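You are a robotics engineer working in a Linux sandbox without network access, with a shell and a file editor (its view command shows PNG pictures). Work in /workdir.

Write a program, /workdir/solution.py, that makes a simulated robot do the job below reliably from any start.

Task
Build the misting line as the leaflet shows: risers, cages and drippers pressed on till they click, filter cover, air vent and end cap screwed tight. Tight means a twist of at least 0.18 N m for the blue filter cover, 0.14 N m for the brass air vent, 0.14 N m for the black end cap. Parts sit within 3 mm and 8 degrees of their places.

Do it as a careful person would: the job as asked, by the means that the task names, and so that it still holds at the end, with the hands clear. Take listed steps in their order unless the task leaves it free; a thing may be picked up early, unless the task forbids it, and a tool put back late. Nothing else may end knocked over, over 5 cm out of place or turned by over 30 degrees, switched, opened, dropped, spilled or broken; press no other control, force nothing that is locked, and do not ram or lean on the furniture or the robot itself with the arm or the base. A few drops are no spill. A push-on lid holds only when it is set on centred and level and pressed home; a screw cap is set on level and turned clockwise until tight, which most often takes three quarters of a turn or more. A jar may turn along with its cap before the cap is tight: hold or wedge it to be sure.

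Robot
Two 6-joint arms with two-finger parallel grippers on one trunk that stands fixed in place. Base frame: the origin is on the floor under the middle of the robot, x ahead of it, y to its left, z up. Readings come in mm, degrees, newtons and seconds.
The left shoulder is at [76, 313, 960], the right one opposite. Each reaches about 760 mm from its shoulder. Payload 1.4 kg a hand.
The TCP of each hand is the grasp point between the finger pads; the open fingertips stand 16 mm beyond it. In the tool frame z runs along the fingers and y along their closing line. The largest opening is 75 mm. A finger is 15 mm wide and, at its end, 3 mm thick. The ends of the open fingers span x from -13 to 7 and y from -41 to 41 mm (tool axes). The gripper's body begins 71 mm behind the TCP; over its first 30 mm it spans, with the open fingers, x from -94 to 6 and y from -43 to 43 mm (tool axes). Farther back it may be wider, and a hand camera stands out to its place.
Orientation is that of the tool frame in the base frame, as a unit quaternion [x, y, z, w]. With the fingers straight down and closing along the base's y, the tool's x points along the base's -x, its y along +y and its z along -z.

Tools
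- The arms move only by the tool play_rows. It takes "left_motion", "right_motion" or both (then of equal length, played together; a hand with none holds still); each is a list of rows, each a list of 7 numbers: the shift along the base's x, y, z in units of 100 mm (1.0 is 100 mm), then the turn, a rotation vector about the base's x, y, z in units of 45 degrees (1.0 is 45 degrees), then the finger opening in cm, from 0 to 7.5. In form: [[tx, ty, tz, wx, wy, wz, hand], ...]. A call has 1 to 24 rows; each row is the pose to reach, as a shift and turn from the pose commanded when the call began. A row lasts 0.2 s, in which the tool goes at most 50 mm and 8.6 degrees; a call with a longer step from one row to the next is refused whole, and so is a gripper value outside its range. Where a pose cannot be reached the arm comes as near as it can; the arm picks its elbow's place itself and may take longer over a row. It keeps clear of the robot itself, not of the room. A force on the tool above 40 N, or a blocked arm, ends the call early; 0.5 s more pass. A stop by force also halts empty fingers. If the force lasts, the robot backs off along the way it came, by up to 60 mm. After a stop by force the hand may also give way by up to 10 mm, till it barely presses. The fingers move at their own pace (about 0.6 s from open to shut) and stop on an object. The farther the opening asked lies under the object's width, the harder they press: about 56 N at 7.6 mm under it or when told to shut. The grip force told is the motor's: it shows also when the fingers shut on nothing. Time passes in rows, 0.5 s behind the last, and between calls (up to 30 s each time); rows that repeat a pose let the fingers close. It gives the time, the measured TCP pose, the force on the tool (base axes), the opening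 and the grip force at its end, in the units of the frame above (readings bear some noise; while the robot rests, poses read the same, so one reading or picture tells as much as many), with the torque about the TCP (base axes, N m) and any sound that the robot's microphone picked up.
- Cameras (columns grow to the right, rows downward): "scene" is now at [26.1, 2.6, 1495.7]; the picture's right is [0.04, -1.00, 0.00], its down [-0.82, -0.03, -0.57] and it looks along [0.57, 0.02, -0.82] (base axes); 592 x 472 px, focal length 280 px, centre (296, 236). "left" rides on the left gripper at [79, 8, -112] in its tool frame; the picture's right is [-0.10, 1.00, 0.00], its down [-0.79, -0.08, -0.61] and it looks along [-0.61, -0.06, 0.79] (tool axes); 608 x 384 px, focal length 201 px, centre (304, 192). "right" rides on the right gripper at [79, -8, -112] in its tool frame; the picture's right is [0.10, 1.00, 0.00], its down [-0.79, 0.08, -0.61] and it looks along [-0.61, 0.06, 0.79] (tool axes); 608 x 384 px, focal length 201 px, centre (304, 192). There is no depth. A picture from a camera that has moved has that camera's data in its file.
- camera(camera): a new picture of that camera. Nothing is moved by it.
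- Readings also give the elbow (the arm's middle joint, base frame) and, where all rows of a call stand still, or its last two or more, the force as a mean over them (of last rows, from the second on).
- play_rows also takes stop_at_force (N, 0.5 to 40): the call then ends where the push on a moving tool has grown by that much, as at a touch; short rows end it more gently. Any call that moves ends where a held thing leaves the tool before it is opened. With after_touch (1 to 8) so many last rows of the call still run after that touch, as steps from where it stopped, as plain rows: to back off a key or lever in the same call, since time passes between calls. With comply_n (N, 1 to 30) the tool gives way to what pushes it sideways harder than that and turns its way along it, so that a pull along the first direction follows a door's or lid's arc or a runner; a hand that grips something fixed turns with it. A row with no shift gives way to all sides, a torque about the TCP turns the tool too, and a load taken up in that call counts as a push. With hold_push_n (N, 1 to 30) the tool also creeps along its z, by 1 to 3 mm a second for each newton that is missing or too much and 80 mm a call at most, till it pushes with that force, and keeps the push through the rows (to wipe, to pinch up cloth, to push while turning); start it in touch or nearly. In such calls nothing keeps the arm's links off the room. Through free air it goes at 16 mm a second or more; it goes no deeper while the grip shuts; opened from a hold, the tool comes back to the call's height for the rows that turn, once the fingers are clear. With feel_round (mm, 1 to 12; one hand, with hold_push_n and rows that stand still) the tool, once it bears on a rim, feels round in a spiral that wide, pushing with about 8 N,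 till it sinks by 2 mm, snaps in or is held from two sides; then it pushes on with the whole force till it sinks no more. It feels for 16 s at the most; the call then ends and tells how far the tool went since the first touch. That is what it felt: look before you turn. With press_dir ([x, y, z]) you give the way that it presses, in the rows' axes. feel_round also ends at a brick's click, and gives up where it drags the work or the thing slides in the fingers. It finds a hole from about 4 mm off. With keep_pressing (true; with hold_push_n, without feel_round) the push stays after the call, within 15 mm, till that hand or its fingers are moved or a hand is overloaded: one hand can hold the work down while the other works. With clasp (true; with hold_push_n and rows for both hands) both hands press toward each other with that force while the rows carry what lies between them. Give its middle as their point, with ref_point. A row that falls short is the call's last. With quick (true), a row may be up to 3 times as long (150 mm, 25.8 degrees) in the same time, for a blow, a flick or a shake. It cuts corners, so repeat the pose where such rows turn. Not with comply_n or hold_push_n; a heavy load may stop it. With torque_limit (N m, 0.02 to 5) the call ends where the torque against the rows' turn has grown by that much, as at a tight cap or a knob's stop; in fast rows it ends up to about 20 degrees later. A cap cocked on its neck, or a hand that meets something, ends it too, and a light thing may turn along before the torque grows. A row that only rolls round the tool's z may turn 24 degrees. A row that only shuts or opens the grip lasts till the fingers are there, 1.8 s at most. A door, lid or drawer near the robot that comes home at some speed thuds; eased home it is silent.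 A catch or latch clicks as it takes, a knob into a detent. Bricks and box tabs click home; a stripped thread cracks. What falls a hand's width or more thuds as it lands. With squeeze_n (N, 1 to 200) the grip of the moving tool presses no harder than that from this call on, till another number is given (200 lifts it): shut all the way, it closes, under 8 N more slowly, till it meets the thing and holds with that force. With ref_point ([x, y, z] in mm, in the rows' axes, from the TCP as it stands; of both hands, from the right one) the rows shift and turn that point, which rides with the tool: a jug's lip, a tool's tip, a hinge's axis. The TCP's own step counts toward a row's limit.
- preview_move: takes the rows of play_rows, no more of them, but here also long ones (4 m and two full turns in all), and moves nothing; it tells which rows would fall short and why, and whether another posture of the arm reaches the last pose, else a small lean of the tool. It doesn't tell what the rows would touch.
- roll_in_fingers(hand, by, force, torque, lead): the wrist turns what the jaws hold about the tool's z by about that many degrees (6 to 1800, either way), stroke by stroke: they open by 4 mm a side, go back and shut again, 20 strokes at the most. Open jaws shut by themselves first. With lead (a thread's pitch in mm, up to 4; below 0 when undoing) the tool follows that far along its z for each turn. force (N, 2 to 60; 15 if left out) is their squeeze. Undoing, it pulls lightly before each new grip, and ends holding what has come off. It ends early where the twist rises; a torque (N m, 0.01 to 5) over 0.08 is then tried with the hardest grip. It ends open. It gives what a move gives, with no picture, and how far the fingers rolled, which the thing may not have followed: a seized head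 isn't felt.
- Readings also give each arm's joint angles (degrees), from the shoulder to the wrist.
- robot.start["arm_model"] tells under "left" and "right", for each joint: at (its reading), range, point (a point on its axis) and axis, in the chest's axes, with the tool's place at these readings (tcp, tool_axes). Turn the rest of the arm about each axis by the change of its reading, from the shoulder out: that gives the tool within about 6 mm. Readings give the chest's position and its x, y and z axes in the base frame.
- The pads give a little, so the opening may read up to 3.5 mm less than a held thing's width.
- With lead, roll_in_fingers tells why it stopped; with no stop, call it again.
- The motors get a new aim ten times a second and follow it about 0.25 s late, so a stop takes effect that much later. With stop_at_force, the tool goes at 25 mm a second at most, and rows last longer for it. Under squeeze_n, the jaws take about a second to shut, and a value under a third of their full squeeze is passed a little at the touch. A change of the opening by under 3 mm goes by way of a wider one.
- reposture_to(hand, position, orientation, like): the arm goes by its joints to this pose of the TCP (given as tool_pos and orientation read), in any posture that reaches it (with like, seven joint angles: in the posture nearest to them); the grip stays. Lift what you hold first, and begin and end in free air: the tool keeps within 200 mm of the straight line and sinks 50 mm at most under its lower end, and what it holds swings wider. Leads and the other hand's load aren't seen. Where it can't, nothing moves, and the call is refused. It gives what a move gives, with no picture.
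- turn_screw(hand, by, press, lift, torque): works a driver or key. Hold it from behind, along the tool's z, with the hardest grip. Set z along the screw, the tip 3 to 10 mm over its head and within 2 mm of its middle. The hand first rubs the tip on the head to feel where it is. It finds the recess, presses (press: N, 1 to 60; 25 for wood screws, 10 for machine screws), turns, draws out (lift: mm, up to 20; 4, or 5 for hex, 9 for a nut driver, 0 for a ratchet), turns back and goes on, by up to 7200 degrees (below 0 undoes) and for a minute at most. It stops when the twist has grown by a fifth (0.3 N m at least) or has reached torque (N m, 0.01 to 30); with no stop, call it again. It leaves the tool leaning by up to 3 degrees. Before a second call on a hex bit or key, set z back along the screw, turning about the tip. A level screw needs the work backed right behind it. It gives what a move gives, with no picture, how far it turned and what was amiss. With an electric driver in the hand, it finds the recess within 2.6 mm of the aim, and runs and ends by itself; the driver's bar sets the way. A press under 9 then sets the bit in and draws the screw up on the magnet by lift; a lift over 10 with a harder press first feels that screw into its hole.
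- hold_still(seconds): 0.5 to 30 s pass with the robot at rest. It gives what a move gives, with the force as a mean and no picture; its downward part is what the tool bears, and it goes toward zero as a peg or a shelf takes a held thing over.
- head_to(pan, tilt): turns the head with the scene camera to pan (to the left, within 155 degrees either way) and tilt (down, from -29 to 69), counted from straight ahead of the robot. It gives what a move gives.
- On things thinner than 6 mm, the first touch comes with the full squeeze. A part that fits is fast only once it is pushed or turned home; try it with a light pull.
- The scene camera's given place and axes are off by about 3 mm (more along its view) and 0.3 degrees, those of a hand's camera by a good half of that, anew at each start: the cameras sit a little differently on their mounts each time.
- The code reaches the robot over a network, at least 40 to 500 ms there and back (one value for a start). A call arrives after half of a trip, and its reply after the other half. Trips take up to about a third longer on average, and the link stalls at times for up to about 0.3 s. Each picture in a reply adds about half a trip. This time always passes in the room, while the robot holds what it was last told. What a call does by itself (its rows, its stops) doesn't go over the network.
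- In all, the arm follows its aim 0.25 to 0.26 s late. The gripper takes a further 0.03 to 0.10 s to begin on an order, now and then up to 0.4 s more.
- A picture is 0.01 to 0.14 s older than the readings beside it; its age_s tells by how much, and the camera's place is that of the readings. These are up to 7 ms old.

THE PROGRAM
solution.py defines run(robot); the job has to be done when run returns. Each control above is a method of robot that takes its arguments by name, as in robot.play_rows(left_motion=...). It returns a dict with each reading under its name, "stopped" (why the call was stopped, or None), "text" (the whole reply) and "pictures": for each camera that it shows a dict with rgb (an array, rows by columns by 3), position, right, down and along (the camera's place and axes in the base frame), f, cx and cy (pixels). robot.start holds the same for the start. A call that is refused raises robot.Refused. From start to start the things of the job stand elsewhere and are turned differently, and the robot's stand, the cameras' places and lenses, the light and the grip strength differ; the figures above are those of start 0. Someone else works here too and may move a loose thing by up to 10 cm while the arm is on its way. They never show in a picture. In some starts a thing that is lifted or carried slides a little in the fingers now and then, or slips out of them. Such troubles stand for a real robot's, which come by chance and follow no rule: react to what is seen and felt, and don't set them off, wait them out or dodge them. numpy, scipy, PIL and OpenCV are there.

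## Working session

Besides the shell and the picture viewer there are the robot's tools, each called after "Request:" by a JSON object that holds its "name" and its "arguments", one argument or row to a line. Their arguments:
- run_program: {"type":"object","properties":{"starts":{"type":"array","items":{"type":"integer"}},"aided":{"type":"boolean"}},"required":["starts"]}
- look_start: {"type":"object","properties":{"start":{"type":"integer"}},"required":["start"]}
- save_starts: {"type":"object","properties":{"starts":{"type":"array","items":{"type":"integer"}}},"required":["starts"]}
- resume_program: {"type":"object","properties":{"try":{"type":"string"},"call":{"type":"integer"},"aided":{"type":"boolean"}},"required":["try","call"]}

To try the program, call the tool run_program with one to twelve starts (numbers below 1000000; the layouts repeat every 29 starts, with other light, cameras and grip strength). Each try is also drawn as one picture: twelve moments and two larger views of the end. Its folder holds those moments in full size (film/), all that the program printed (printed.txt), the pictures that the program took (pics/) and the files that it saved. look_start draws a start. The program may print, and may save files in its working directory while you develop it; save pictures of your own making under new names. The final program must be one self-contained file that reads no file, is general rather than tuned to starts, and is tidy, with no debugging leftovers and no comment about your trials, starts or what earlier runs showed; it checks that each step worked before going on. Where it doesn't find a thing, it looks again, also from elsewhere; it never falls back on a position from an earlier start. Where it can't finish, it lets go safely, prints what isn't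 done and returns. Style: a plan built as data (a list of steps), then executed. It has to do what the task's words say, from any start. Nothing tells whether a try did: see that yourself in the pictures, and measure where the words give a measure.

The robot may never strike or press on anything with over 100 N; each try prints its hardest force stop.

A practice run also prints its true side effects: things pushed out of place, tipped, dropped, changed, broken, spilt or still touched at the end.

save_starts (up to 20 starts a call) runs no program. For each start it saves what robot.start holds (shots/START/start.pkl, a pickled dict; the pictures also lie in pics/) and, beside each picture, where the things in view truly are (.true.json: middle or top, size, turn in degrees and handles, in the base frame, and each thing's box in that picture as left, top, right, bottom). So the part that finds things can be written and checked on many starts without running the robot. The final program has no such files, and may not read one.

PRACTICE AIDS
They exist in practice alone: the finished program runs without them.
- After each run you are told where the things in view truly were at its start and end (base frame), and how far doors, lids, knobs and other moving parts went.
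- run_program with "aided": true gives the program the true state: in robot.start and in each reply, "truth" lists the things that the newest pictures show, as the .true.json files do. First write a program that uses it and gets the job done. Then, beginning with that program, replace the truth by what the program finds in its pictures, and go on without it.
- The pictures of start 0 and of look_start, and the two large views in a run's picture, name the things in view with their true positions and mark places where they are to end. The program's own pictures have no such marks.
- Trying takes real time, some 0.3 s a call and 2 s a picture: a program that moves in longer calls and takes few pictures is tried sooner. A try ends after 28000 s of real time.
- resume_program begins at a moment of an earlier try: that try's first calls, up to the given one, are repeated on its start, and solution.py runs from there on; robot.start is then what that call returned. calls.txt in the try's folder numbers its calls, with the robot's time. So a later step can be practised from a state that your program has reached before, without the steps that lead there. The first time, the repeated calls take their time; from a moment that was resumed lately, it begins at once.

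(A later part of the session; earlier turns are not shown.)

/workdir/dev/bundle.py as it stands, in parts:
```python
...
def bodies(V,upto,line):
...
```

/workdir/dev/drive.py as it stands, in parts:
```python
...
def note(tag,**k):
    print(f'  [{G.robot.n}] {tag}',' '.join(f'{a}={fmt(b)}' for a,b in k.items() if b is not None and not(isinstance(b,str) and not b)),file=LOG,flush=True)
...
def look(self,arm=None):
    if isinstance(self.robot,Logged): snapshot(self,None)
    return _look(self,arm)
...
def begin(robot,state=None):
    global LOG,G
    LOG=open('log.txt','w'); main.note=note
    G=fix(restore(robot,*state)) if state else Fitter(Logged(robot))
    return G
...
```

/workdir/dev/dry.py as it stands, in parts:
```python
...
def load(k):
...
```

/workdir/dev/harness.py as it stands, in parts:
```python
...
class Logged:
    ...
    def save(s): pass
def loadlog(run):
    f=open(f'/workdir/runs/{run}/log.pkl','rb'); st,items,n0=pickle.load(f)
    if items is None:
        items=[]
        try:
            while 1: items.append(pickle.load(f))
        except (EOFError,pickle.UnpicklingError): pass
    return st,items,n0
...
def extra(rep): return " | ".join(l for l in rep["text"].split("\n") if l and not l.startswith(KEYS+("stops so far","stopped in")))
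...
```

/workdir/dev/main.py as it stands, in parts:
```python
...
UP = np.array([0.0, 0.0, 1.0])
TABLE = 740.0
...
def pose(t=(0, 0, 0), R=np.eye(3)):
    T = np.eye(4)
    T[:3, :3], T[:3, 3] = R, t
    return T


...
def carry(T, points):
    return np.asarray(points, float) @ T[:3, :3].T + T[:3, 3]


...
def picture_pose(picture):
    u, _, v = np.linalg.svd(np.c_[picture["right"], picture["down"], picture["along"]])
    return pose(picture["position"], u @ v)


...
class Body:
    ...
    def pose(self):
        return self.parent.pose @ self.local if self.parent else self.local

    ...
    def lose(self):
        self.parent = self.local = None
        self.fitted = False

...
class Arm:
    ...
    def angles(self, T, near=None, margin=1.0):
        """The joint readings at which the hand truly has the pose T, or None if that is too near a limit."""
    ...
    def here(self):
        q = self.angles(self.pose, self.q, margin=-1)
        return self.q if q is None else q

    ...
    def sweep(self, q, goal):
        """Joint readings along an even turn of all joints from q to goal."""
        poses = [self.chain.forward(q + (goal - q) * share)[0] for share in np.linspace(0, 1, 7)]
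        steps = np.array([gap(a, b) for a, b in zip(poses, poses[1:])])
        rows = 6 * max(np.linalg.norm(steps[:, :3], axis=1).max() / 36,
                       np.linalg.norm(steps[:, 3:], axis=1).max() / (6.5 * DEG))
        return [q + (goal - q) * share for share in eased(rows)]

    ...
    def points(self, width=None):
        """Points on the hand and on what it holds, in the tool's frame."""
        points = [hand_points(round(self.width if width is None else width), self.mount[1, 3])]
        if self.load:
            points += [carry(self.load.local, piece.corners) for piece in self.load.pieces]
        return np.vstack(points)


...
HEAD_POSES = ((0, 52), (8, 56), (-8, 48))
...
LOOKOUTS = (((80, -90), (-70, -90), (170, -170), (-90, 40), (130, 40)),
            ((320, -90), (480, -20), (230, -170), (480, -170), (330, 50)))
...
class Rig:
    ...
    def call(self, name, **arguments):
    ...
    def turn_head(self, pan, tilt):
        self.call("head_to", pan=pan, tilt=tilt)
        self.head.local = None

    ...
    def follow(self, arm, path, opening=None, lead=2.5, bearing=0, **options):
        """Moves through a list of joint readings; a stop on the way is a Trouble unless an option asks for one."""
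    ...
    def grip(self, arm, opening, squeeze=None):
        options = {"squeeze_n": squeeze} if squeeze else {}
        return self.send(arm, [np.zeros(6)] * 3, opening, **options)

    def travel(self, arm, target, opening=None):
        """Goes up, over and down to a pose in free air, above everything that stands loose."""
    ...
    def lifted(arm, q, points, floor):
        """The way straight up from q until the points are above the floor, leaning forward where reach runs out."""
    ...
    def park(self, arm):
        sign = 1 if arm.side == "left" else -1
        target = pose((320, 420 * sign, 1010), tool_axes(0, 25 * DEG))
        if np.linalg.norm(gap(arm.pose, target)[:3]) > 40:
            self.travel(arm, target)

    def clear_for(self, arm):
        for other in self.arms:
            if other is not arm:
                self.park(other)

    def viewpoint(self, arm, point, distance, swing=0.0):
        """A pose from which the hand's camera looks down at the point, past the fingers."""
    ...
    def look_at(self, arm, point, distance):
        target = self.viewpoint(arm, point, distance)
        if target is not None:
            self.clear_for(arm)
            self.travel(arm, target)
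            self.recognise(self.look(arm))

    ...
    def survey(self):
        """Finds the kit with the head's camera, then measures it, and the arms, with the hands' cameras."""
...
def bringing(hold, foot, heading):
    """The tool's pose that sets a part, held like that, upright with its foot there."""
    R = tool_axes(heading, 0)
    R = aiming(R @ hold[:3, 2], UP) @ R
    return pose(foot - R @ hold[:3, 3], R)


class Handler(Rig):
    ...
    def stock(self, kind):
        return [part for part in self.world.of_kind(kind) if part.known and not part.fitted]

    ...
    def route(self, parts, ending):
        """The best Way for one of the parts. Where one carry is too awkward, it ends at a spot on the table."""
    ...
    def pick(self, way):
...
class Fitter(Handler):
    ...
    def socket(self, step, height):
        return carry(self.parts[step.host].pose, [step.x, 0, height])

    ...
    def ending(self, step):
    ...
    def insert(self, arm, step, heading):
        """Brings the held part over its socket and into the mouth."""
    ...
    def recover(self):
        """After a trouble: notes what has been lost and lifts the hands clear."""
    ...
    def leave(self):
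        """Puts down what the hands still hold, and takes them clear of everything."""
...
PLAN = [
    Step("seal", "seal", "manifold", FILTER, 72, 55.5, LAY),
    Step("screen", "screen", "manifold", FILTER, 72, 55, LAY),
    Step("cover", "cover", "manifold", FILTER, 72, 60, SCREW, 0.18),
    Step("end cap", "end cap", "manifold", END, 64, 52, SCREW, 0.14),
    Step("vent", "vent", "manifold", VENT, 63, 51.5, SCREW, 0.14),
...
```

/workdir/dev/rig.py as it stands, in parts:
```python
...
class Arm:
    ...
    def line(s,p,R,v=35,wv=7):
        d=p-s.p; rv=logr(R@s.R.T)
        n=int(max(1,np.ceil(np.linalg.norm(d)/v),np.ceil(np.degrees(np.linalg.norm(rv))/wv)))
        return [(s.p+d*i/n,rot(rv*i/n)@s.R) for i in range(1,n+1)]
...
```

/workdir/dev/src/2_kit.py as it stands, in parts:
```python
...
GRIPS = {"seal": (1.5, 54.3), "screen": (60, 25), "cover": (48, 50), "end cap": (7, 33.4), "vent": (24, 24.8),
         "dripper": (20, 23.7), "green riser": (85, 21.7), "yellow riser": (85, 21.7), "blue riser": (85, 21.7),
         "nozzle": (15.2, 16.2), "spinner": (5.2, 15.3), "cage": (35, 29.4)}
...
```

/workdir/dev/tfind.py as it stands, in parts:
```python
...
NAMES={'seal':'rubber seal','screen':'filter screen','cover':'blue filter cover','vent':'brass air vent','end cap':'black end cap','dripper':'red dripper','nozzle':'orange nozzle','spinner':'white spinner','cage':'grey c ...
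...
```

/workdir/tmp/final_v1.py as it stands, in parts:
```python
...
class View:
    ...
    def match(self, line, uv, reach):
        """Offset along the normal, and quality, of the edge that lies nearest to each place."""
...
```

View /workdir/tmp/a.png

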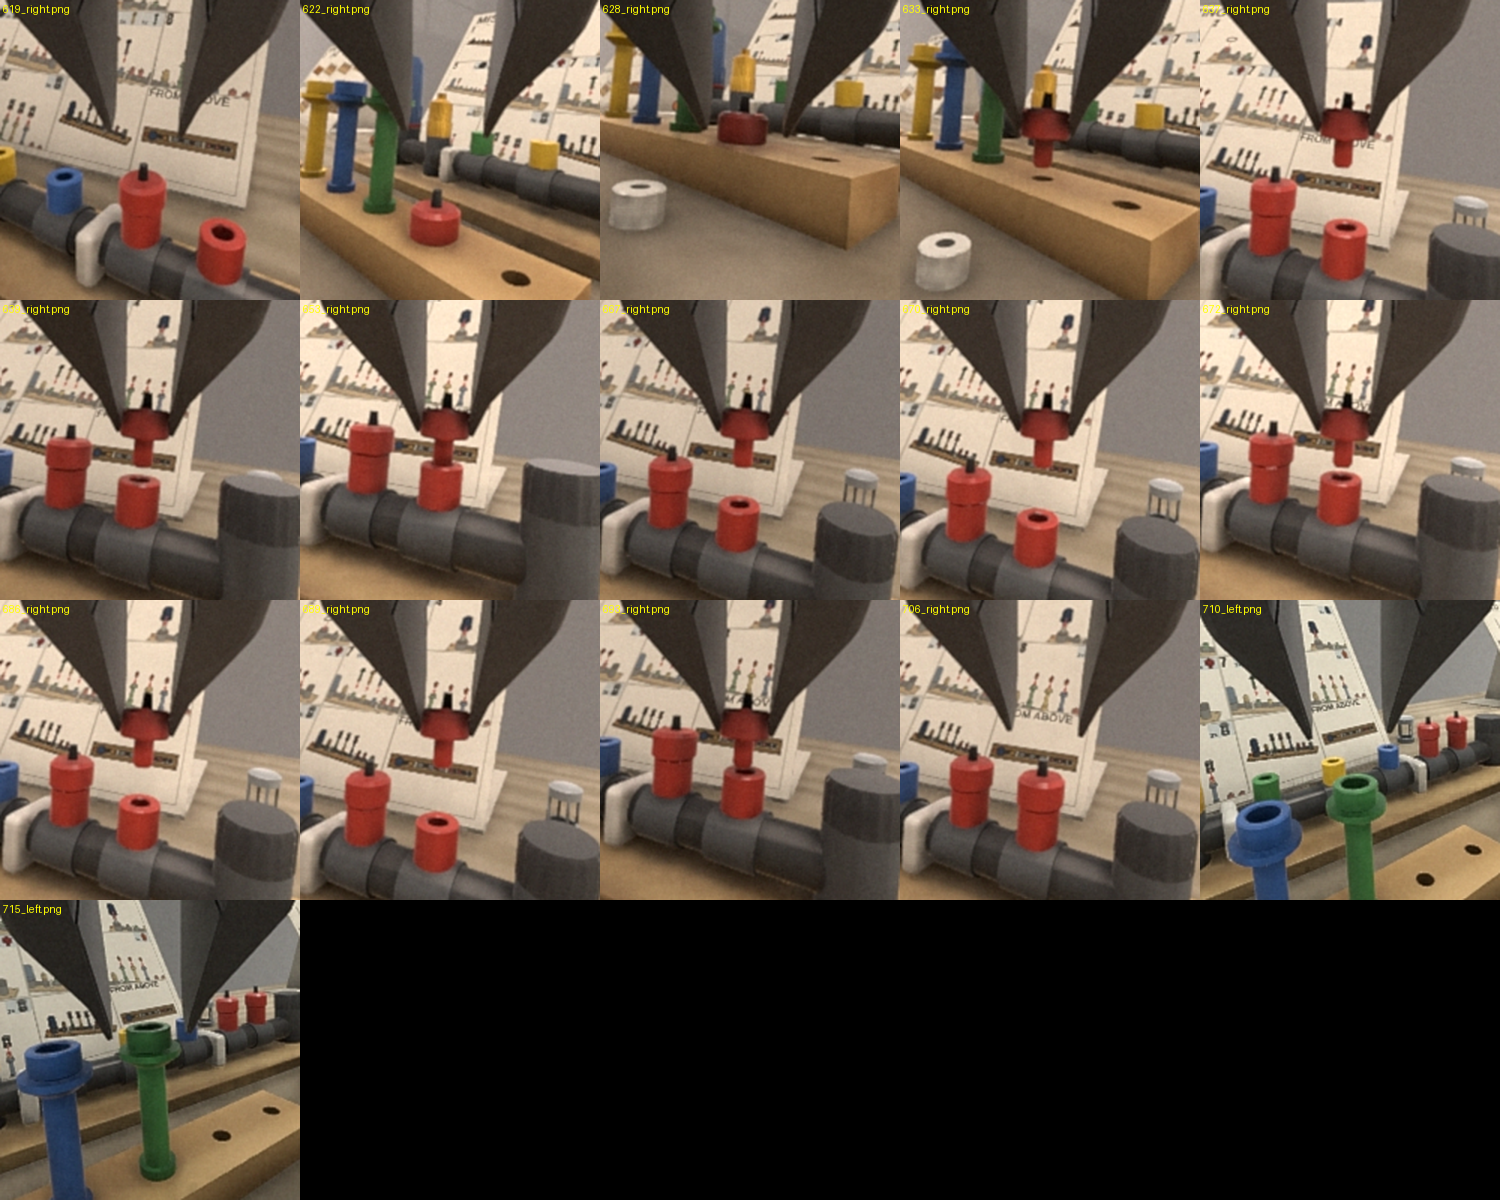

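```bash
cd /workdir; ls shots | head -3; f=$(ls shots/*/pics/*scene*.true.json | head -1); python3 -c "
import json,sys
d=json.load(open('$f')); print(type(d), len(d)); 
for t in (d if isinstance(d,list) else d.items()): print(t)
" | cut -c1-260 | head -8; python3 - <<'P'
import pickle,glob
s=pickle.load(open(sorted(glob.glob('/workdir/shots/*/start.pkl'))[0],'rb'))
m=s['arm_model']['right']
for k in m: print(k,m[k])
P
cat dev/tfind.py | head -40; cat dev/exp.py | head -40; df -h /workdir | tail -1
```

```text
0
1
10
<class 'dict'> 2
('time_s', 0.0)
('things', [{'name': 'orange nozzle', 'centre': [513.0, -68.0, 768.0], 'size': [16.0, 16.0, 28.0], 'yaw': -105.0, 'tilt': 0, 'foot_top_z': [754.0, 782.0], 'box': [324, 240, 329, 247]}, {'name': 'white spinner', 'centre': [406.0, 112.0, 745.0], 'size': [16.0, 1
at [31.44, 16.45, 0.0, 84.54, 78.88, 89.64, 31.31]
range [[-148.0, 173.0], [-88.0, 118.0], [0.0, 0.0], [2.0, 175.0], [-88.0, 88.0], [2.0, 178.0], [-118.0, 118.0]]
point [[60.0, -300.0, -40.9], [77.1, -289.5, 0.0], [77.1, -289.5, 0.0], [140.8, -250.6, 253.2], [355.8, -119.1, 265.4], [389.6, -98.5, 191.5], [355.9, -118.8, 156.1]]
axis [[0.0, 0.0, 1.0], [-0.5216, 0.8532, 0.0], [0.0, 0.0, 0.0], [-0.5216, 0.8532, 0.0], [-0.5216, 0.8532, 0.0], [-0.8532, -0.5216, -0.0023], [-0.0013, 0.0065, -1.0]]
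slides [False, False, False, False, False, False, False]
tcp [311.7, -118.1, 25.1]
tool_axes [[-1.0, -0.0022, 0.0013], [-0.0022, 1.0, 0.0065], [-0.0013, 0.0065, -1.0]]
import sys,pickle,json,time
from main import *
from PIL import Image
np.set_printoptions(suppress=True,linewidth=160,precision=2)
KINDS=["manifold","leaflet","riser block","nozzle block","seal stand","seal","green riser","yellow riser","blue riser"]+["dripper"]*2+["nozzle"]*3+["cover","vent","screen","end cap"]+["cage"]*3+["spinner"]*3
NAMES={'seal':'rubber seal','screen':'filter screen','cover':'blue filter cover','vent':'brass air vent','end cap':'black end cap','dripper':'red dripper','nozzle':'orange nozzle','spinner':'white spinner','cage':'grey cage'}
def draw(w,v,scale=3,crop=None):
    im=cv2.resize(np.clip(v.rgb,0,255).astype(np.uint8),None,fx=scale,fy=scale,interpolation=cv2.INTER_CUBIC)
    for b,l,H in w.sights(v):
        off,q=v.match(l,l.uv,1.5)
        for uv,o,qq in zip(l.uv,off,q):
            x,y=((uv+.5)*scale-.5).round().astype(int); im[y:y+2,x:x+2]=(0,255,0) if qq>.3 and abs(o)<.7 else (255,0,255)
    if crop is not None: im=im[int(crop[1]*scale):int(crop[3]*scale),int(crop[0]*scale):int(crop[2]*scale)]
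    return np.ascontiguousarray(im[::-1,::-1]) if v.camera.parent else im
def compare(w,truth):
    out=[]
    for b in w.bodies:
        ts=[t for t in truth if t['name']==NAMES.get(b.kind,b.kind)]
        if not b.known: out.append(f'{b.kind}:NONE'); continue
        if not ts: continue
        d=min(np.linalg.norm(b.pose[:2,3]-t['centre'][:2]) for t in ts)
        if d>(9 if b.kind!="leaflet" else 20): out.append(f"{b.kind}:{d:.0f}({b.score or 0:.2f},{getattr(b,'best',0):.2f})")
    return ' '.join(out)
if __name__=='__main__':
    ims=[]
    for k in map(int,sys.argv[1:]):
        st=pickle.load(open(f'/workdir/shots/{k}/start.pkl','rb')); t0=time.time()
        truth=[t for c in('scene','left','right') for t in json.load(open(f'/workdir/shots/{k}/pics/000_{c}.true.json'))['things']]
        w=World(); L,R=Arm(w,st,'left'),Arm(w,st,'right'); head=Body(w,'camera'); head.put(None,picture_pose(st['pictures']['scene']),spread(2,3,.3,.3))
        v=View(st['pictures']['scene'],head)
        for b in w.bodies:
            if b.parent is None: w.find(v,b)
        t1=time.time(); w.observe(v)
        print(k,f'{t1-t0:.1f}s {time.time()-t1:.1f}s',w.line.pose[:2,3] if w.line.known else None,compare(w,truth),"|"," ".join(f"{b.best:.2f}" for b in w.bodies[:15]))
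        c=v.project(np.array([[560,0,760.]]))[0][0]; ims.append(draw(w,v,3,[c[0]-145,c[1]-100,c[0]-145+290,c[1]+50])[:449,:869])
    if len(ims)%2==0: Image.fromarray(np.vstack([np.hstack(ims[i:i+2]) for i in range(0,min(len(ims),6),2)])).save('/workdir/tmp/a.png')
from harness import *
from main import *
def rel(g,arm,host,at,tag,rep=None,p=None):
    p=p or arm.load
    T=inverse(host.pose)@p.pose
    print(f'  [{g.robot.n}] {tag}: foot',(T[:3,3]-at).round(2),'lean',np.degrees(T[:2,2]).round(1),'w',arm.width,'F',arm.force,'T',arm.torque,*([f'sc {p.score or 0:.2f} {host.score or 0:.2f}'] if rep is None else [f't={rep["t"]}',rep['stopped'],extra(rep)]))
def fetch(g,part,host,mouth,seat,clear=0,tilts=None):
    foot=carry(host.pose,seat); t0=time.time()
    if tilts is not None: main.TILTS=np.radians(tilts)
    way=g.way(part,part.pose[:3,3],lambda arm,tilt:g.stance(arm,part,foot,tilt,9))
    print(part.kind,way.arm.side,round(way.cost,2),np.degrees(way[2:]),f'{time.time()-t0:.1f}s')
    g.pick(part,way); g.approach(way.arm,host,mouth,way.end,clear); rel(g,way.arm,host,seat,'ready'); snapshot(g,part.kind+' ready')
    g.heading=way.end
    return way.arm
def push(g,arm,n,rows=10,**kw):
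    return g.send(arm,[np.zeros(6)]*rows,hold_push_n=n,press_dir=[0,0,-1],**kw)
def relax(g,arm):
    for _ in range(3):
        if arm.force[2]<3: break
        g.send(arm,[np.r_[arm.force*[0,0,1.3]*s,0,0,0] for s in (.3,.6,.9,1)])
def leave(g,arm,host,seat,doubt=spread(1,3,2)):
    p=arm.load; T=inverse(host.pose)@p.pose; relax(g,arm); rel(g,arm,host,seat,'relaxed'); g.release(arm); p.put(host,pose([seat[0],seat[1],T[2,3]],T[:3,:3]),doubt); p.fitted=True
    g.settle(arm,raised(arm.pose,height_of(p.kind)-GRIPS[p.kind][0]+25),3,4); g.look(arm)
    print(f'  [{g.robot.n}] left',p.kind,p.score,p.local[:3,3],np.degrees(p.local[:2,2])); snapshot(g,p.kind+' done')
def leave(g,arm,host,seat,doubt=spread(1,3,2)):
    p=arm.load; g.relax(arm); T=inverse(host.pose)@p.pose; rel(g,arm,host,seat,'relaxed',g.robot.last); g.release(arm); print('   released',extra(g.robot.last)); p.put(host,pose([seat[0],seat[1],T[2,3]],T[:3,:3]),doubt); p.fitted=True
    t=raised(arm.pose,height_of(p.kind)-GRIPS[p.kind][0]+25); g.move(arm,t,10); print('   lift error',gap(t,arm.pose)[:3],extra(g.robot.last)); g.look(arm)
    print(f'  [{g.robot.n}] left',p.kind,p.score,p.local[:3,3],np.degrees(p.local[:2,2])); snapshot(g,p.kind+' done')
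def depth(arm,host,seat): return (inverse(host.pose)@arm.load.pose)[2,3]-seat[2]
def insert(g,a,host,mouth,seat,off=(0,0),forces=(4,8,12,18),feel=3):
    tgt=lambda h,o=off: g.bringing(a,carry(host.pose,np.r_[seat[:2],h])+np.r_[o,0],g.heading)
    if any(off): g.settle(a,tgt(mouth+3),.5,1.5); rel(g,a,host,seat,'offset')
    rel(g,a,host,seat,'down',g.move(a,raised(a.pose,-7),3))
    if depth(a,host,seat)>mouth-seat[2]-2.5: rel(g,a,host,seat,'down',g.move(a,raised(a.pose,-5),3))
    if depth(a,host,seat)>mouth-seat[2]-3:
        rel(g,a,host,seat,'feel',push(g,a,8,4,feel_round=feel)); g.look(a); rel(g,a,host,seat,'seen')
    for n in forces:
        if 'snap' in g.robot.last['text']: break
        rel(g,a,host,seat,f'push {n}',push(g,a,n,10))
    g.look(a); rel(g,a,host,seat,'seen')
/dev/vda        252G  9.1G   73G  12% /
```

```bash
cd /workdir; cp -r dev/src tmp/src_v1; cat > solution.py <<'P'
import sys; sys.path.insert(0,'/workdir/dev')
from drive import *
import drive as D
from tfind import NAMES
def run(robot):
    g=begin(robot); g.survey(); w=g.world
    rng=np.random.default_rng(int(abs(robot.start['right_tool_pos'][0]*1000+robot.start['left_tool_pos'][1]*77)))
    seen=set()
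    order=['green cage','green spinner','green nozzle','dripper 1','green riser','end cap','vent','screen','cover','seal']
    for name in order:
        step=next(s for s in PLAN if s.name==name)
        if step.host!='manifold': step=step._replace(host='manifold',x=float(rng.choice([130,190,250])),mouth=136+20*(step.kind=='spinner'),seat=127+20*(step.kind=='spinner'))
        try:
            parts=g.stock(step.kind)
            if not parts: continue
            way,spot=g.route(parts,g.ending(step))
            g.pick(way); arm,part=way.arm,way.part
            tgt=bringing(part.local,(g.socket(step,step.mouth) if spot is None else spot)+UP*24,way.end)
            path=[]; f=g.follow
            q=arm.here(); goal=arm.angles(tgt,margin=.3); pts=arm.points()
            tops=[carry(b.pose,p.corners)[:,2].max() for b in w.bodies for p in b.pieces if b.known and b.kind!='leaflet' and b is not part]
            up,down=(g.lifted(arm,at,pts,max(tops)+20) for at in (q,goal))
            path=up+arm.sweep(up[-1],down[-1]); k=int(rng.integers(1,len(path)-1))
            g.follow(arm,path[:k+1]); at=part.pose[:3,3]
            g.grip(arm,GRIPS[part.kind][1]+20); heard=g.heard; g.heard=''
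            arm.load=None; part.lose(); w.bodies.remove(part)
            g.call('hold_still',seconds=3)
            g.follow(arm,g.lifted(arm,arm.here(),arm.points(),TABLE+160))
            note('DROP',kind=part.kind,at=at,k=f'{k}/{len(up)}/{len(path)}',heard=heard+g.heard)
            g.look_at(arm,np.r_[at[:2],TABLE],260)
        except Trouble as t:
            note('trouble',step=name,what=str(t))
            try: g.recover()
            except Trouble: pass
    for a in g.arms: g.park(a)
    for p,t in HEAD_POSES: g.turn_head(p,t); g.look()
    for arm,spots in zip(g.arms,LOOKOUTS):
        for spot in spots:
            t=g.viewpoint(arm,carry(w.line.pose,[*spot,0]),230)
            if t is not None: g.clear_for(arm); g.travel(arm,t); g.look(arm)
    g.leave()
P
```

```text
(no output)
```

Request:
{"name": "run_program", "arguments": {
  "starts": [0,1,2,3,5,6,7,8],
  "aided": true
}}

```text
start 0: the program ran to its end; ended at 370 s after 210 calls; force stops 0; side effects: none; picture: runs/034_start0/film.png
truly, at the start (base frame, mm): orange nozzle middle [513.0, -68.0, 768.0], turned -105.0 degrees; white spinner middle [406.0, 112.0, 745.0], turned -91.0 degrees; orange nozzle middle [502.0, -110.0, 768.0], turned -105.0 degrees; white spinner middle [388.0, 33.0, 745.0], turned -104.0 degrees; orange nozzle middle [491.0, -151.0, 768.0], turned -105.0 degrees; white spinner middle [430.0, 24.0, 745.0], turned -83.0 degrees; filter screen middle [544.0, 381.0, 775.0], turned -108.0 degrees; rubber seal middle [475.0, 265.0, 758.0], turned -81.0 degrees; green riser middle [495.0, 96.0, 790.0], turned -98.0 degrees; grey cage middle [418.0, -250.0, 761.0], turned -77.0 degrees; yellow riser middle [508.0, 186.0, 790.0], turned -98.0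 degrees; grey cage middle [585.0, -282.0, 761.0], turned -56.0 degrees; blue riser middle [502.0, 141.0, 790.0], turned -98.0 degrees; grey cage middle [664.0, -252.0, 761.0], turned -77.0 degrees; red dripper middle [489.0, 52.0, 764.0], turned -98.0 degrees; red dripper middle [482.0, 7.0, 764.0], turned -98.0 degrees
truly, at the end (base frame, mm): orange nozzle middle [513.0, -68.0, 768.0], turned -106.0 degrees; white spinner middle [406.0, 112.0, 745.0], turned -91.0 degrees; orange nozzle middle [501.0, -109.0, 768.0], turned -106.0 degrees; white spinner middle [522.0, 11.0, 745.0], turned -95.0 degrees; orange nozzle middle [573.0, -141.0, 749.0], turned -9.0 degrees; white spinner middle [430.0, 24.0, 745.0], turned -83.0 degrees; filter screen middle [543.0, 381.0, 775.0], turned -105.0 degrees; rubber seal middle [412.0, 261.0, 742.0], turned -93.0 degrees; green riser middle [494.0, 97.0, 790.0], turned -107.0 degrees; grey cage middle [409.0, -236.0, 755.0], turned -145.0 degrees; yellow riser middle [508.0, 186.0, 790.0], turned -99.0 degrees; grey cage middle [585.0, -282.0, 761.0], turned -56.0 degrees; blue riser middle [501.0, 141.0, 790.0], turned -99.0 degrees; grey cage middle [664.0, -252.0, 761.0], turned -77.0 degrees; red dripper middle [487.0, 52.0, 764.0], turned -99.0 degrees; red dripper middle [480.0, 7.0, 764.0], turned -97.0 degrees

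start 1: the program ran to its end; ended at 483 s after 245 calls; force stops 0; side effects: none; picture: runs/034_start1/film.png
truly, at the start (base frame, mm): orange nozzle middle [552.0, -110.0, 768.0], turned -116.0 degrees; white spinner middle [414.0, 91.0, 745.0], turned -78.0 degrees; orange nozzle middle [533.0, -148.0, 768.0], turned -116.0 degrees; white spinner middle [406.0, 160.0, 745.0], turned -116.0 degrees; orange nozzle middle [514.0, -187.0, 768.0], turned -116.0 degrees; white spinner middle [432.0, 12.0, 745.0], turned -95.0 degrees; filter screen middle [489.0, 341.0, 775.0], turned -86.0 degrees; rubber seal middle [513.0, 277.0, 758.0], turned -88.0 degrees; green riser middle [496.0, 82.0, 790.0], turned -99.0 degrees; grey cage middle [415.0, -183.0, 761.0], turned -106.0 degrees; yellow riser middle [509.0, 171.0, 790.0], turned -99.0 degrees; grey cage middle [599.0, -278.0, 761.0], turned -65.0 degrees; blue riser middle [502.0, 126.0, 790.0], turned -99.0 degrees; grey cage middle [711.0, -186.0, 761.0], turned -68.0 degrees; red dripper middle [489.0, 37.0, 764.0], turned -99.0 degrees; red dripper middle [482.0, -7.0, 764.0], turned -99.0 degrees
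truly, at the end (base frame, mm): orange nozzle middle [547.0, -105.0, 768.0], turned -118.0 degrees; white spinner middle [414.0, 91.0, 745.0], turned -78.0 degrees; orange nozzle middle [532.0, -148.0, 768.0], turned -115.0 degrees; white spinner middle [406.0, 160.0, 745.0], turned -116.0 degrees; orange nozzle middle [514.0, -187.0, 768.0], turned -115.0 degrees; white spinner middle [432.0, 13.0, 745.0], turned -96.0 degrees; filter screen middle [551.0, 307.0, 775.0], turned -91.0 degrees; rubber seal middle [564.0, 256.0, 749.0], turned -93.0 degrees; green riser middle [522.0, 74.0, 765.0], turned -105.0 degrees; grey cage middle [399.0, -160.0, 755.0], turned -147.0 degrees; yellow riser middle [508.0, 170.0, 790.0], turned -99.0 degrees; grey cage middle [599.0, -278.0, 761.0], turned -65.0 degrees; blue riser middle [501.0, 125.0, 790.0], turned -99.0 degrees; grey cage middle [711.0, -186.0, 761.0], turned -68.0 degrees; red dripper middle [488.0, 36.0, 764.0], turned -99.0 degrees; red dripper middle [480.0, -8.0, 764.0], turned -99.0 degrees

start 2: the program ran to its end; ended at 420 s after 234 calls; force stops 0; side effects: none; picture: runs/034_start2/film.png
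truly, at the start (base frame, mm): orange nozzle middle [502.0, -115.0, 768.0], turned -66.0 degrees; white spinner middle [416.0, 104.0, 745.0], turned -100.0 degrees; orange nozzle middle [520.0, -154.0, 768.0], turned -66.0 degrees; white spinner middle [417.0, 42.0, 745.0], turned -87.0 degrees; orange nozzle middle [537.0, -194.0, 768.0], turned -66.0 degrees; white spinner middle [482.0, -48.0, 745.0], turned -115.0 degrees; filter screen middle [552.0, 381.0, 775.0], turned -98.0 degrees; rubber seal middle [458.0, 277.0, 758.0], turned -130.0 degrees; green riser middle [507.0, 98.0, 790.0], turned -78.0 degrees; grey cage middle [400.0, -185.0, 761.0], turned -94.0 degrees; yellow riser middle [488.0, 185.0, 790.0], turned -78.0 degrees; grey cage middle [573.0, -298.0, 761.0], turned -58.0 degrees; blue riser middle [497.0, 142.0, 790.0], turned -78.0 degrees; grey cage middle [780.0, -279.0, 761.0], turned -100.0 degrees; red dripper middle [517.0, 54.0, 764.0], turned -78.0 degrees; red dripper middle [526.0, 10.0, 764.0], turned -78.0 degrees
truly, at the end (base frame, mm): orange nozzle middle [500.0, -113.0, 768.0], turned -66.0 degrees; white spinner middle [416.0, 104.0, 745.0], turned -100.0 degrees; orange nozzle middle [518.0, -152.0, 768.0], turned -66.0 degrees; white spinner middle [417.0, 42.0, 745.0], turned -87.0 degrees; orange nozzle middle [535.0, -192.0, 768.0], turned -66.0 degrees; white spinner middle [521.0, -30.0, 745.0], turned -115.0 degrees; filter screen middle [457.0, 227.0, 752.0], turned 88.0 degrees; rubber seal middle [465.0, 276.0, 759.0], turned -128.0 degrees; green riser middle [570.0, 71.0, 752.0], turned -7.0 degrees; grey cage middle [400.0, -185.0, 761.0], turned -94.0 degrees; yellow riser middle [487.0, 185.0,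 790.0], turned -78.0 degrees; grey cage middle [573.0, -298.0, 761.0], turned -58.0 degrees; blue riser middle [496.0, 141.0, 790.0], turned -78.0 degrees; grey cage middle [780.0, -279.0, 761.0], turned -100.0 degrees; red dripper middle [514.0, 53.0, 764.0], turned -78.0 degrees; red dripper middle [548.0, 74.0, 752.0], turned 176.0 degrees

start 3: the program ran to its end; ended at 442 s after 247 calls; force stops 0; side effects: none; picture: runs/034_start3/film.png
truly, at the start (base frame, mm): orange nozzle middle [511.0, -164.0, 768.0], turned -94.0 degrees; white spinner middle [406.0, 21.0, 745.0], turned -91.0 degrees; orange nozzle middle [507.0, -207.0, 768.0], turned -94.0 degrees; white spinner middle [430.0, -28.0, 745.0], turned -93.0 degrees; orange nozzle middle [504.0, -250.0, 768.0], turned -94.0 degrees; white spinner middle [426.0, -73.0, 745.0], turned -111.0 degrees; filter screen middle [644.0, 332.0, 775.0], turned -53.0 degrees; rubber seal middle [549.0, 218.0, 758.0], turned -91.0 degrees; green riser middle [512.0, 49.0, 790.0], turned -102.0 degrees; grey cage middle [426.0, -194.0, 761.0], turned -64.0 degrees; yellow riser middle [531.0, 137.0, 790.0], turned -102.0 degrees; grey cage middle [704.0, -270.0, 761.0], turned -100.0 degrees; blue riser middle [522.0, 93.0, 790.0], turned -102.0 degrees; grey cage middle [528.0, -317.0, 761.0], turned -79.0 degrees; red dripper middle [503.0, 5.0, 764.0], turned -102.0 degrees; red dripper middle [494.0, -39.0, 764.0], turned -102.0 degrees
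truly, at the end (base frame, mm): orange nozzle middle [688.0, 124.0, 748.0], turned -47.0 degrees; white spinner middle [419.0, 23.0, 745.0], turned -93.0 degrees; orange nozzle middle [506.0, -206.0, 768.0], turned -93.0 degrees; white spinner middle [430.0, -28.0, 745.0], turned -93.0 degrees; orange nozzle middle [503.0, -249.0, 768.0], turned -93.0 degrees; white spinner middle [426.0, -73.0, 745.0], turned -111.0 degrees; filter screen middle [609.0, 291.0, 752.0], turned -51.0 degrees; rubber seal middle [550.0, 216.0, 758.0], turned -91.0 degrees; green riser middle [552.0, 47.0, 784.0], turned -99.0 degrees; grey cage middle [402.0, -195.0, 755.0], turned -91.0 degrees; yellow riser middle [529.0, 138.0, 790.0], turned -102.0 degrees; grey cage middle [704.0, -270.0, 761.0], turned -100.0 degrees; blue riser middle [520.0, 94.0, 790.0], turned -102.0 degrees; grey cage middle [528.0, -317.0, 761.0], turned -79.0 degrees; red dripper middle [501.0, 6.0, 764.0], turned -102.0 degrees; red dripper middle [559.0, -29.0, 752.0], turned -43.0 degrees

start 5: the program ran to its end; ended at 470 s after 240 calls; force stops 0; side effects: none; picture: runs/034_start5/film.png
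truly, at the start (base frame, mm): orange nozzle middle [487.0, -127.0, 768.0], turned -91.0 degrees; white spinner middle [389.0, 110.0, 745.0], turned -88.0 degrees; orange nozzle middle [487.0, -170.0, 768.0], turned -91.0 degrees; white spinner middle [446.0, 127.0, 745.0], turned -79.0 degrees; orange nozzle middle [486.0, -213.0, 768.0], turned -91.0 degrees; white spinner middle [390.0, -23.0, 745.0], turned -65.0 degrees; filter screen middle [551.0, 232.0, 775.0], turned -95.0 degrees; rubber seal middle [459.0, 283.0, 758.0], turned -91.0 degrees; green riser middle [522.0, 72.0, 790.0], turned -94.0 degrees; grey cage middle [454.0, -273.0, 761.0], turned -106.0 degrees; yellow riser middle [527.0, 162.0, 790.0], turned -94.0 degrees; grey cage middle [520.0, -301.0, 761.0], turned -79.0 degrees; blue riser middle [525.0, 117.0, 790.0], turned -94.0 degrees; grey cage middle [694.0, -177.0, 761.0], turned -117.0 degrees; red dripper middle [519.0, 27.0, 764.0], turned -94.0 degrees; red dripper middle [516.0, -18.0, 764.0], turned -94.0 degrees
truly, at the end (base frame, mm): orange nozzle middle [487.0, -125.0, 768.0], turned -91.0 degrees; white spinner middle [389.0, 110.0, 745.0], turned -88.0 degrees; orange nozzle middle [487.0, -168.0, 768.0], turned -91.0 degrees; white spinner middle [482.0, 83.0, 745.0], turned 53.0 degrees; orange nozzle middle [574.0, 3.0, 748.0], turned 7.0 degrees; white spinner middle [390.0, -24.0, 745.0], turned -65.0 degrees; filter screen middle [449.0, 197.0, 752.0], turned -72.0 degrees; rubber seal middle [460.0, 282.0, 758.0], turned -91.0 degrees; green riser middle [558.0, 76.0, 784.0], turned -92.0 degrees; grey cage middle [454.0, -273.0, 761.0], turned -106.0 degrees; yellow riser middle [527.0, 162.0, 790.0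], turned -94.0 degrees; grey cage middle [501.0, -310.0, 755.0], turned -71.0 degrees; blue riser middle [516.0, 111.0, 792.0], turned -78.0 degrees; grey cage middle [694.0, -177.0, 761.0], turned -117.0 degrees; red dripper middle [517.0, 28.0, 764.0], turned -94.0 degrees; red dripper middle [514.0, -17.0, 764.0], turned -93.0 degrees

start 6: the program ran to its end; ended at 457 s after 245 calls; force stops 0; side effects: none; picture: runs/034_start6/film.png
truly, at the start (base frame, mm): orange nozzle middle [490.0, -109.0, 768.0], turned -71.0 degrees; white spinner middle [445.0, 76.0, 745.0], turned -121.0 degrees; orange nozzle middle [504.0, -149.0, 768.0], turned -71.0 degrees; white spinner middle [405.0, 146.0, 745.0], turned -112.0 degrees; orange nozzle middle [517.0, -190.0, 768.0], turned -71.0 degrees; white spinner middle [463.0, 28.0, 745.0], turned -55.0 degrees; filter screen middle [525.0, 232.0, 775.0], turned -82.0 degrees; rubber seal middle [421.0, 232.0, 758.0], turned -93.0 degrees; green riser middle [537.0, 71.0, 790.0], turned -84.0 degrees; grey cage middle [430.0, -251.0, 761.0], turned -85.0 degrees; yellow riser middle [528.0, 160.0, 790.0], turned -84.0 degrees; grey cage middle [590.0, -237.0, 761.0], turned -92.0 degrees; blue riser middle [533.0, 116.0, 790.0], turned -84.0 degrees; grey cage middle [660.0, -304.0, 761.0], turned -71.0 degrees; red dripper middle [542.0, 26.0, 764.0], turned -84.0 degrees; red dripper middle [546.0, -19.0, 764.0], turned -84.0 degrees
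truly, at the end (base frame, mm): orange nozzle middle [490.0, -108.0, 768.0], turned -71.0 degrees; white spinner middle [560.0, 42.0, 765.0], turned -117.0 degrees; orange nozzle middle [513.0, -136.0, 774.0], turned -70.0 degrees; orange nozzle middle [517.0, -190.0, 768.0], turned -71.0 degrees; white spinner middle [463.0, 28.0, 745.0], turned -55.0 degrees; filter screen middle [541.0, 247.0, 752.0], turned -33.0 degrees; rubber seal middle [500.0, 272.0, 742.0], turned 149.0 degrees; green riser middle [536.0, 72.0, 790.0], turned -84.0 degrees; grey cage middle [381.0, -195.0, 761.0], turned 169.0 degrees; yellow riser middle [527.0, 161.0, 790.0], turned -84.0 degrees; grey cage middle [590.0, -237.0, 761.0], turned -92.0 degrees; blue riser middle [532.0, 116.0, 790.0], turned -83.0 degrees; grey cage middle [660.0, -304.0, 761.0], turned -71.0 degrees; red dripper middle [541.0, 27.0, 764.0], turned -84.0 degrees; red dripper middle [545.0, -18.0, 764.0], turned -85.0 degrees; blue filter cover middle [575.0, 386.0, 767.0], turned 106.0 degrees

start 7: the program ran to its end; ended at 436 s after 243 calls; force stops 0; side effects: none; picture: runs/034_start7/film.png
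truly, at the start (base frame, mm): orange nozzle middle [501.0, -75.0, 768.0], turned -82.0 degrees; white spinner middle [426.0, 103.0, 745.0], turned -91.0 degrees; orange nozzle middle [507.0, -117.0, 768.0], turned -82.0 degrees; white spinner middle [392.0, 51.0, 745.0], turned -70.0 degrees; orange nozzle middle [513.0, -160.0, 768.0], turned -82.0 degrees; white spinner middle [412.0, -3.0, 745.0], turned -88.0 degrees; filter screen middle [558.0, 321.0, 775.0], turned -91.0 degrees; rubber seal middle [421.0, 250.0, 758.0], turned -83.0 degrees; green riser middle [527.0, 96.0, 790.0], turned -81.0 degrees; grey cage middle [474.0, -242.0, 761.0], turned -119.0 degrees; yellow riser middle [514.0, 185.0, 790.0], turned -81.0 degrees; grey cage middle [558.0, -272.0, 761.0], turned -88.0 degrees; blue riser middle [521.0, 141.0, 790.0], turned -81.0 degrees; grey cage middle [656.0, -233.0, 761.0], turned -114.0 degrees; red dripper middle [534.0, 52.0, 764.0], turned -81.0 degrees; red dripper middle [541.0, 7.0, 764.0], turned -81.0 degrees
truly, at the end (base frame, mm): orange nozzle middle [501.0, -75.0, 768.0], turned -82.0 degrees; white spinner middle [534.0, 34.0, 765.0], turned -117.0 degrees; orange nozzle middle [507.0, -117.0, 768.0], turned -82.0 degrees; white spinner middle [392.0, 51.0, 745.0], turned -70.0 degrees; orange nozzle middle [513.0, -160.0, 768.0], turned -82.0 degrees; white spinner middle [412.0, -3.0, 745.0], turned -88.0 degrees; filter screen middle [557.0, 321.0, 775.0], turned -91.0 degrees; rubber seal middle [575.0, 236.0, 757.0], turned -107.0 degrees; green riser middle [540.0, 96.0, 804.0], turned -81.0 degrees; grey cage middle [474.0, -242.0, 761.0], turned -119.0 degrees; yellow riser middle [514.0, 186.0, 790.0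], turned -81.0 degrees; grey cage middle [382.0, -388.0, 755.0], turned -56.0 degrees; blue riser middle [521.0, 141.0, 790.0], turned -81.0 degrees; grey cage middle [656.0, -233.0, 761.0], turned -114.0 degrees; red dripper middle [535.0, 53.0, 764.0], turned -81.0 degrees; red dripper middle [541.0, 8.0, 764.0], turned -81.0 degrees

start 8: the program ran to its end; ended at 480 s after 232 calls; force stops 0; side effects: mist vent on the floor; picture: runs/034_start8/film.png
truly, at the start (base frame, mm): orange nozzle middle [488.0, -52.0, 768.0], turned -92.0 degrees; white spinner middle [430.0, 136.0, 745.0], turned -75.0 degrees; orange nozzle middle [487.0, -95.0, 768.0], turned -92.0 degrees; white spinner middle [390.0, 21.0, 745.0], turned -81.0 degrees; orange nozzle middle [485.0, -138.0, 768.0], turned -92.0 degrees; white spinner middle [423.0, 174.0, 745.0], turned -106.0 degrees; filter screen middle [488.0, 338.0, 775.0], turned -119.0 degrees; rubber seal middle [398.0, 240.0, 758.0], turned -87.0 degrees; green riser middle [499.0, 118.0, 790.0], turned -100.0 degrees; grey cage middle [505.0, -202.0, 761.0], turned -71.0 degrees; yellow riser middle [514.0, 207.0, 790.0], turned -100.0 degrees; grey cage middle [588.0, -202.0, 761.0], turned -80.0 degrees; blue riser middle [507.0, 163.0, 790.0], turned -100.0 degrees; grey cage middle [677.0, -253.0, 761.0], turned -105.0 degrees; red dripper middle [491.0, 74.0, 764.0], turned -100.0 degrees; red dripper middle [484.0, 30.0, 764.0], turned -100.0 degrees
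truly, at the end (base frame, mm): orange nozzle middle [488.0, -52.0, 768.0], turned -83.0 degrees; white spinner middle [453.0, 121.0, 745.0], turned -123.0 degrees; orange nozzle middle [487.0, -95.0, 768.0], turned -114.0 degrees; white spinner middle [436.0, -36.0, 745.0], turned -69.0 degrees; orange nozzle middle [540.0, -108.0, 748.0], turned -144.0 degrees; filter screen middle [541.0, 278.0, 752.0], turned -48.0 degrees; rubber seal middle [397.0, 240.0, 758.0], turned -86.0 degrees; green riser middle [510.0, 132.0, 769.0], turned -92.0 degrees; grey cage middle [549.0, -32.0, 755.0], turned -3.0 degrees; yellow riser middle [513.0, 207.0, 790.0], turned -100.0 degrees; grey cage middle [588.0, -202.0, 761.0], turned -80.0 degrees; blue riser middle [505.0, 163.0, 790.0], turned -100.0 degrees; grey cage middle [677.0, -253.0, 761.0], turned -105.0 degrees; red dripper middle [489.0, 75.0, 764.0], turned -100.0 degrees; red dripper middle [496.0, 34.0, 778.0], turned -101.0 degrees; blue filter cover middle [689.0, 547.0, 767.0], turned -12.0 degrees
```

```bash
cd /workdir; cp solution.py tmp/exp_drop.py; cp tmp/final_v1.py solution.py
cat > tmp/drops.py <<'P'
import sys; sys.path.insert(0,'/workdir/dev')
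from harness import *
import re,collections
from tfind import NAMES
def truths(run):
    st,items,n0=loadlog(run); out=[]
    for i,(nm,k,rep) in enumerate(items):
        if nm=='camera' and rep.get('truth') is not None:
            t=rep['truth']; out.append((i+1,k['camera'],t['things'] if isinstance(t,dict) else t))
    return st,out
if __name__=='__main__':
  rows=collections.defaultdict(list)
  for s in (0,1,2,3,5,6,7,8):
    run=f'034_start{s}'; st,T=truths(run)
    for l in open(f'/workdir/runs/{run}/log.txt'):
        if 'trouble' in l: print(s,l.strip()[:150])
        m=re.match(r'\s*\[(\d+)\] DROP kind=(.*?) at=\[(.*?)\] k=(\S+)',l)
        if not m: continue
        n,kind,at=int(m[1]),m[2],np.array(m[3].split(),float); name=NAMES.get(kind,kind)
        before=[t for i,c,ts in T if i<n-12 for t in ts if t['name']==name]
        after=[t for i,c,ts in T if i>n for t in ts if t['name']==name]
        new=[t for t in after if all(np.linalg.norm(np.subtract(t['centre'],b['centre']))>7 or abs(t['tilt']-b['tilt'])>20 for b in before)]
        t=new[-1] if new else None
        rows[kind].append(f"{s}:h{at[2]-740:.0f}"+(f" d{np.linalg.norm(at[:2]-t['centre'][:2]):.0f} z{t['centre'][2]-740:.0f} t{t['tilt']}" if t else ' -'))
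  for k,v in rows.items(): print(k,' | '.join(v))
P
python3 tmp/drops.py
```

```text
0 [121] trouble step=end cap what=the end cap has slipped out
0 [122] trouble step=vent what=the right arm was stopped: stopped in row 1 (right hand): the held thing left the tool; the commanded pose is now the mea
3 [196] trouble step=cover what=the hand doesn't come to rest at the cover
7 [96] trouble step=dripper 1 what=the hand doesn't come to rest at the dripper
cage 0:h100 d21 z15 t90 | 1:h98 d28 z15 t90 | 2:h77 - | 3:h55 d29 z15 t90 | 5:h52 d19 z15 t90 | 6:h115 d72 z21 t180 | 7:h114 d207 z15 t90 | 8:h137 d52 z15 t90
spinner 0:h149 d12 z5 t180 | 1:h114 - | 2:h131 d11 z5 t0 | 3:h118 d7 z5 t0 | 5:h34 d142 z5 t0 | 6:h155 d3 z25 t0 | 7:h165 d51 z25 t180 | 8:h131 d164 z5 t0
nozzle 0:h115 d88 z9 t80 | 1:h43 d8 z28 t41 | 2:h68 - | 3:h161 d98 z8 t90 | 5:h156 d64 z8 t90 | 6:h116 d1 z34 t0 | 7:h95 - | 8:h121 d28 z8 t90
dripper 0:h43 - | 1:h42 - | 2:h113 d68 z12 t62 | 3:h118 d31 z12 t90 | 5:h109 - | 6:h44 - | 8:h118 d2 z38 t0
green riser 0:h112 - | 1:h108 d29 z25 t109 | 2:h114 d64 z12 t85 | 3:h116 d8 z44 t0 | 5:h118 d2 z44 t0 | 6:h41 - | 7:h117 d4 z64 t0 | 8:h117 d73 z29 t80
screen 0:h90 - | 1:h119 d1 z35 t0 | 2:h112 d173 z12 t90 | 3:h93 d60 z12 t90 | 5:h115 d118 z12 t90 | 6:h55 d24 z12 t90 | 7:h110 - | 8:h120 d53 z12 t90
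cover 0:h118 d103 z27 t93 | 1:h116 - | 2:h95 d103 z27 t93 | 5:h49 d85 z27 t93 | 6:h115 d143 z27 t93 | 7:h118 - | 8:h118 d200 z27 t93
seal 0:h111 d57 z2 t180 | 1:h117 d7 z9 t15 | 2:h118 d14 z19 t11 | 3:h98 - | 5:h78 - | 6:h122 d115 z2 t180 | 7:h130 d20 z17 t146 | 8:h52 -
end cap 1:h118 - | 2:h114 - | 3:h93 - | 5:h65 d3 z9 t0 | 6:h119 - | 7:h110 - | 8:h107 d4 z9 t0
vent 1:h111 - | 2:h126 d47 z13 t93 | 3:h118 - | 5:h115 d160 z13 t93 | 6:h118 d84 z13 t93 | 7:h106 - | 8:h53 d123 z-727 t93
```

```bash
cd /workdir; cat > tmp/dropsheet.py <<'P'
import sys; sys.path.insert(0,'/workdir/dev'); sys.path.insert(0,'/workdir/tmp')
from drops import *
import cv2
from PIL import Image
ims=[]
for s in (0,1,2,3,5,6,7,8):
    run=f'034_start{s}'; st,items,n0=loadlog(run)
    for l in open(f'/workdir/runs/{run}/log.txt'):
        m=re.match(r'\s*\[(\d+)\] DROP kind=(.*?) at=\[(.*?)\] k=(\S+)',l)
        if not m or m[2] not in sys.argv[1:]: continue
        n,at=int(m[1]),np.array(m[3].split(),float)
        nm,k,rep=next(it for it in items[n:] if it[0]=='camera'); p=rep['pictures'][k['camera']]
        c=(np.r_[at[:2],750]-p['position'])@np.c_[p['right'],p['down'],p['along']]; u,v=c[:2]/c[2]*p['f']+[p['cx'],p['cy']]
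        im=cv2.getRectSubPix(p['rgb'],(200,160),(float(u),float(max(v,80))))[::-1,::-1]; im=cv2.resize(im,(300,240),interpolation=cv2.INTER_CUBIC)
        cv2.putText(im,f'{s} {m[2]}',(3,14),0,.5,(255,255,0)); ims.append(im)
while len(ims)%5: ims.append(0*ims[0])
Image.fromarray(np.vstack([np.hstack(ims[i:i+5]) for i in range(0,len(ims),5)])).save('/workdir/tmp/a.png')
P
python3 tmp/dropsheet.py "end cap" vent seal; sed -n '/\[11[0-9]\]/,/\[12[5-9]\]/p' runs/034_start0/log.txt | head; python3 - <<'P'
import sys; sys.path.insert(0,'/workdir/dev')
from harness import *
st,items,n0=loadlog('034_start0')
for i in range(118,125):
    nm,k,rep=items[i]; print(i+1,nm,rep.get('t'),rep.get('right_width'),rep.get('right_tool_pos'),rep.get('stopped'),extra(rep)[:200] if nm!='camera' else '')
P
```

```text
  [112] hover part=end cap:0.72 moved=[-0.02 -0.01 0.02]
  [117] around part=end cap:0.67 off=[0.98 0.83 -1.4]
  [119] rest off=[0.74 0.11 0.49] elbow=130.30
  [120] grip width=31.60
  [121] trouble step=end cap what=the end cap has slipped out
  [121] LOST part=end cap:0.67 at=[404.2 -61.0 761.1]
  [122] trouble step=vent what=the right arm was stopped: stopped in row 1 (right hand): the held thing left the tool; the commanded pose is now the measured one
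  [126] hover part=screen:0.89 moved=[-0.95 -3.0 0.33]
119 play_rows 219.3 46.4 [398.2, -47.8, 766.9] None 
120 play_rows 220.8 31.6 [399.2, -47.9, 767.4] None 
121 play_rows 222.4 0.0 [399.3, -48.1, 788.4] None 
122 play_rows 225.8 0.0 [399.2, -47.9, 788.6] stopped in row 1 (right hand): the held thing left the tool; the commanded pose is now the measured one 
123 play_rows 227.4 0.0 [399.8, -48.5, 878.8] None 
124 play_rows 231.5 0.0 [322.6, -416.8, 1018.4] None 
125 play_rows 235.1 0.0 [322.7, -416.9, 1018.6] None 
```

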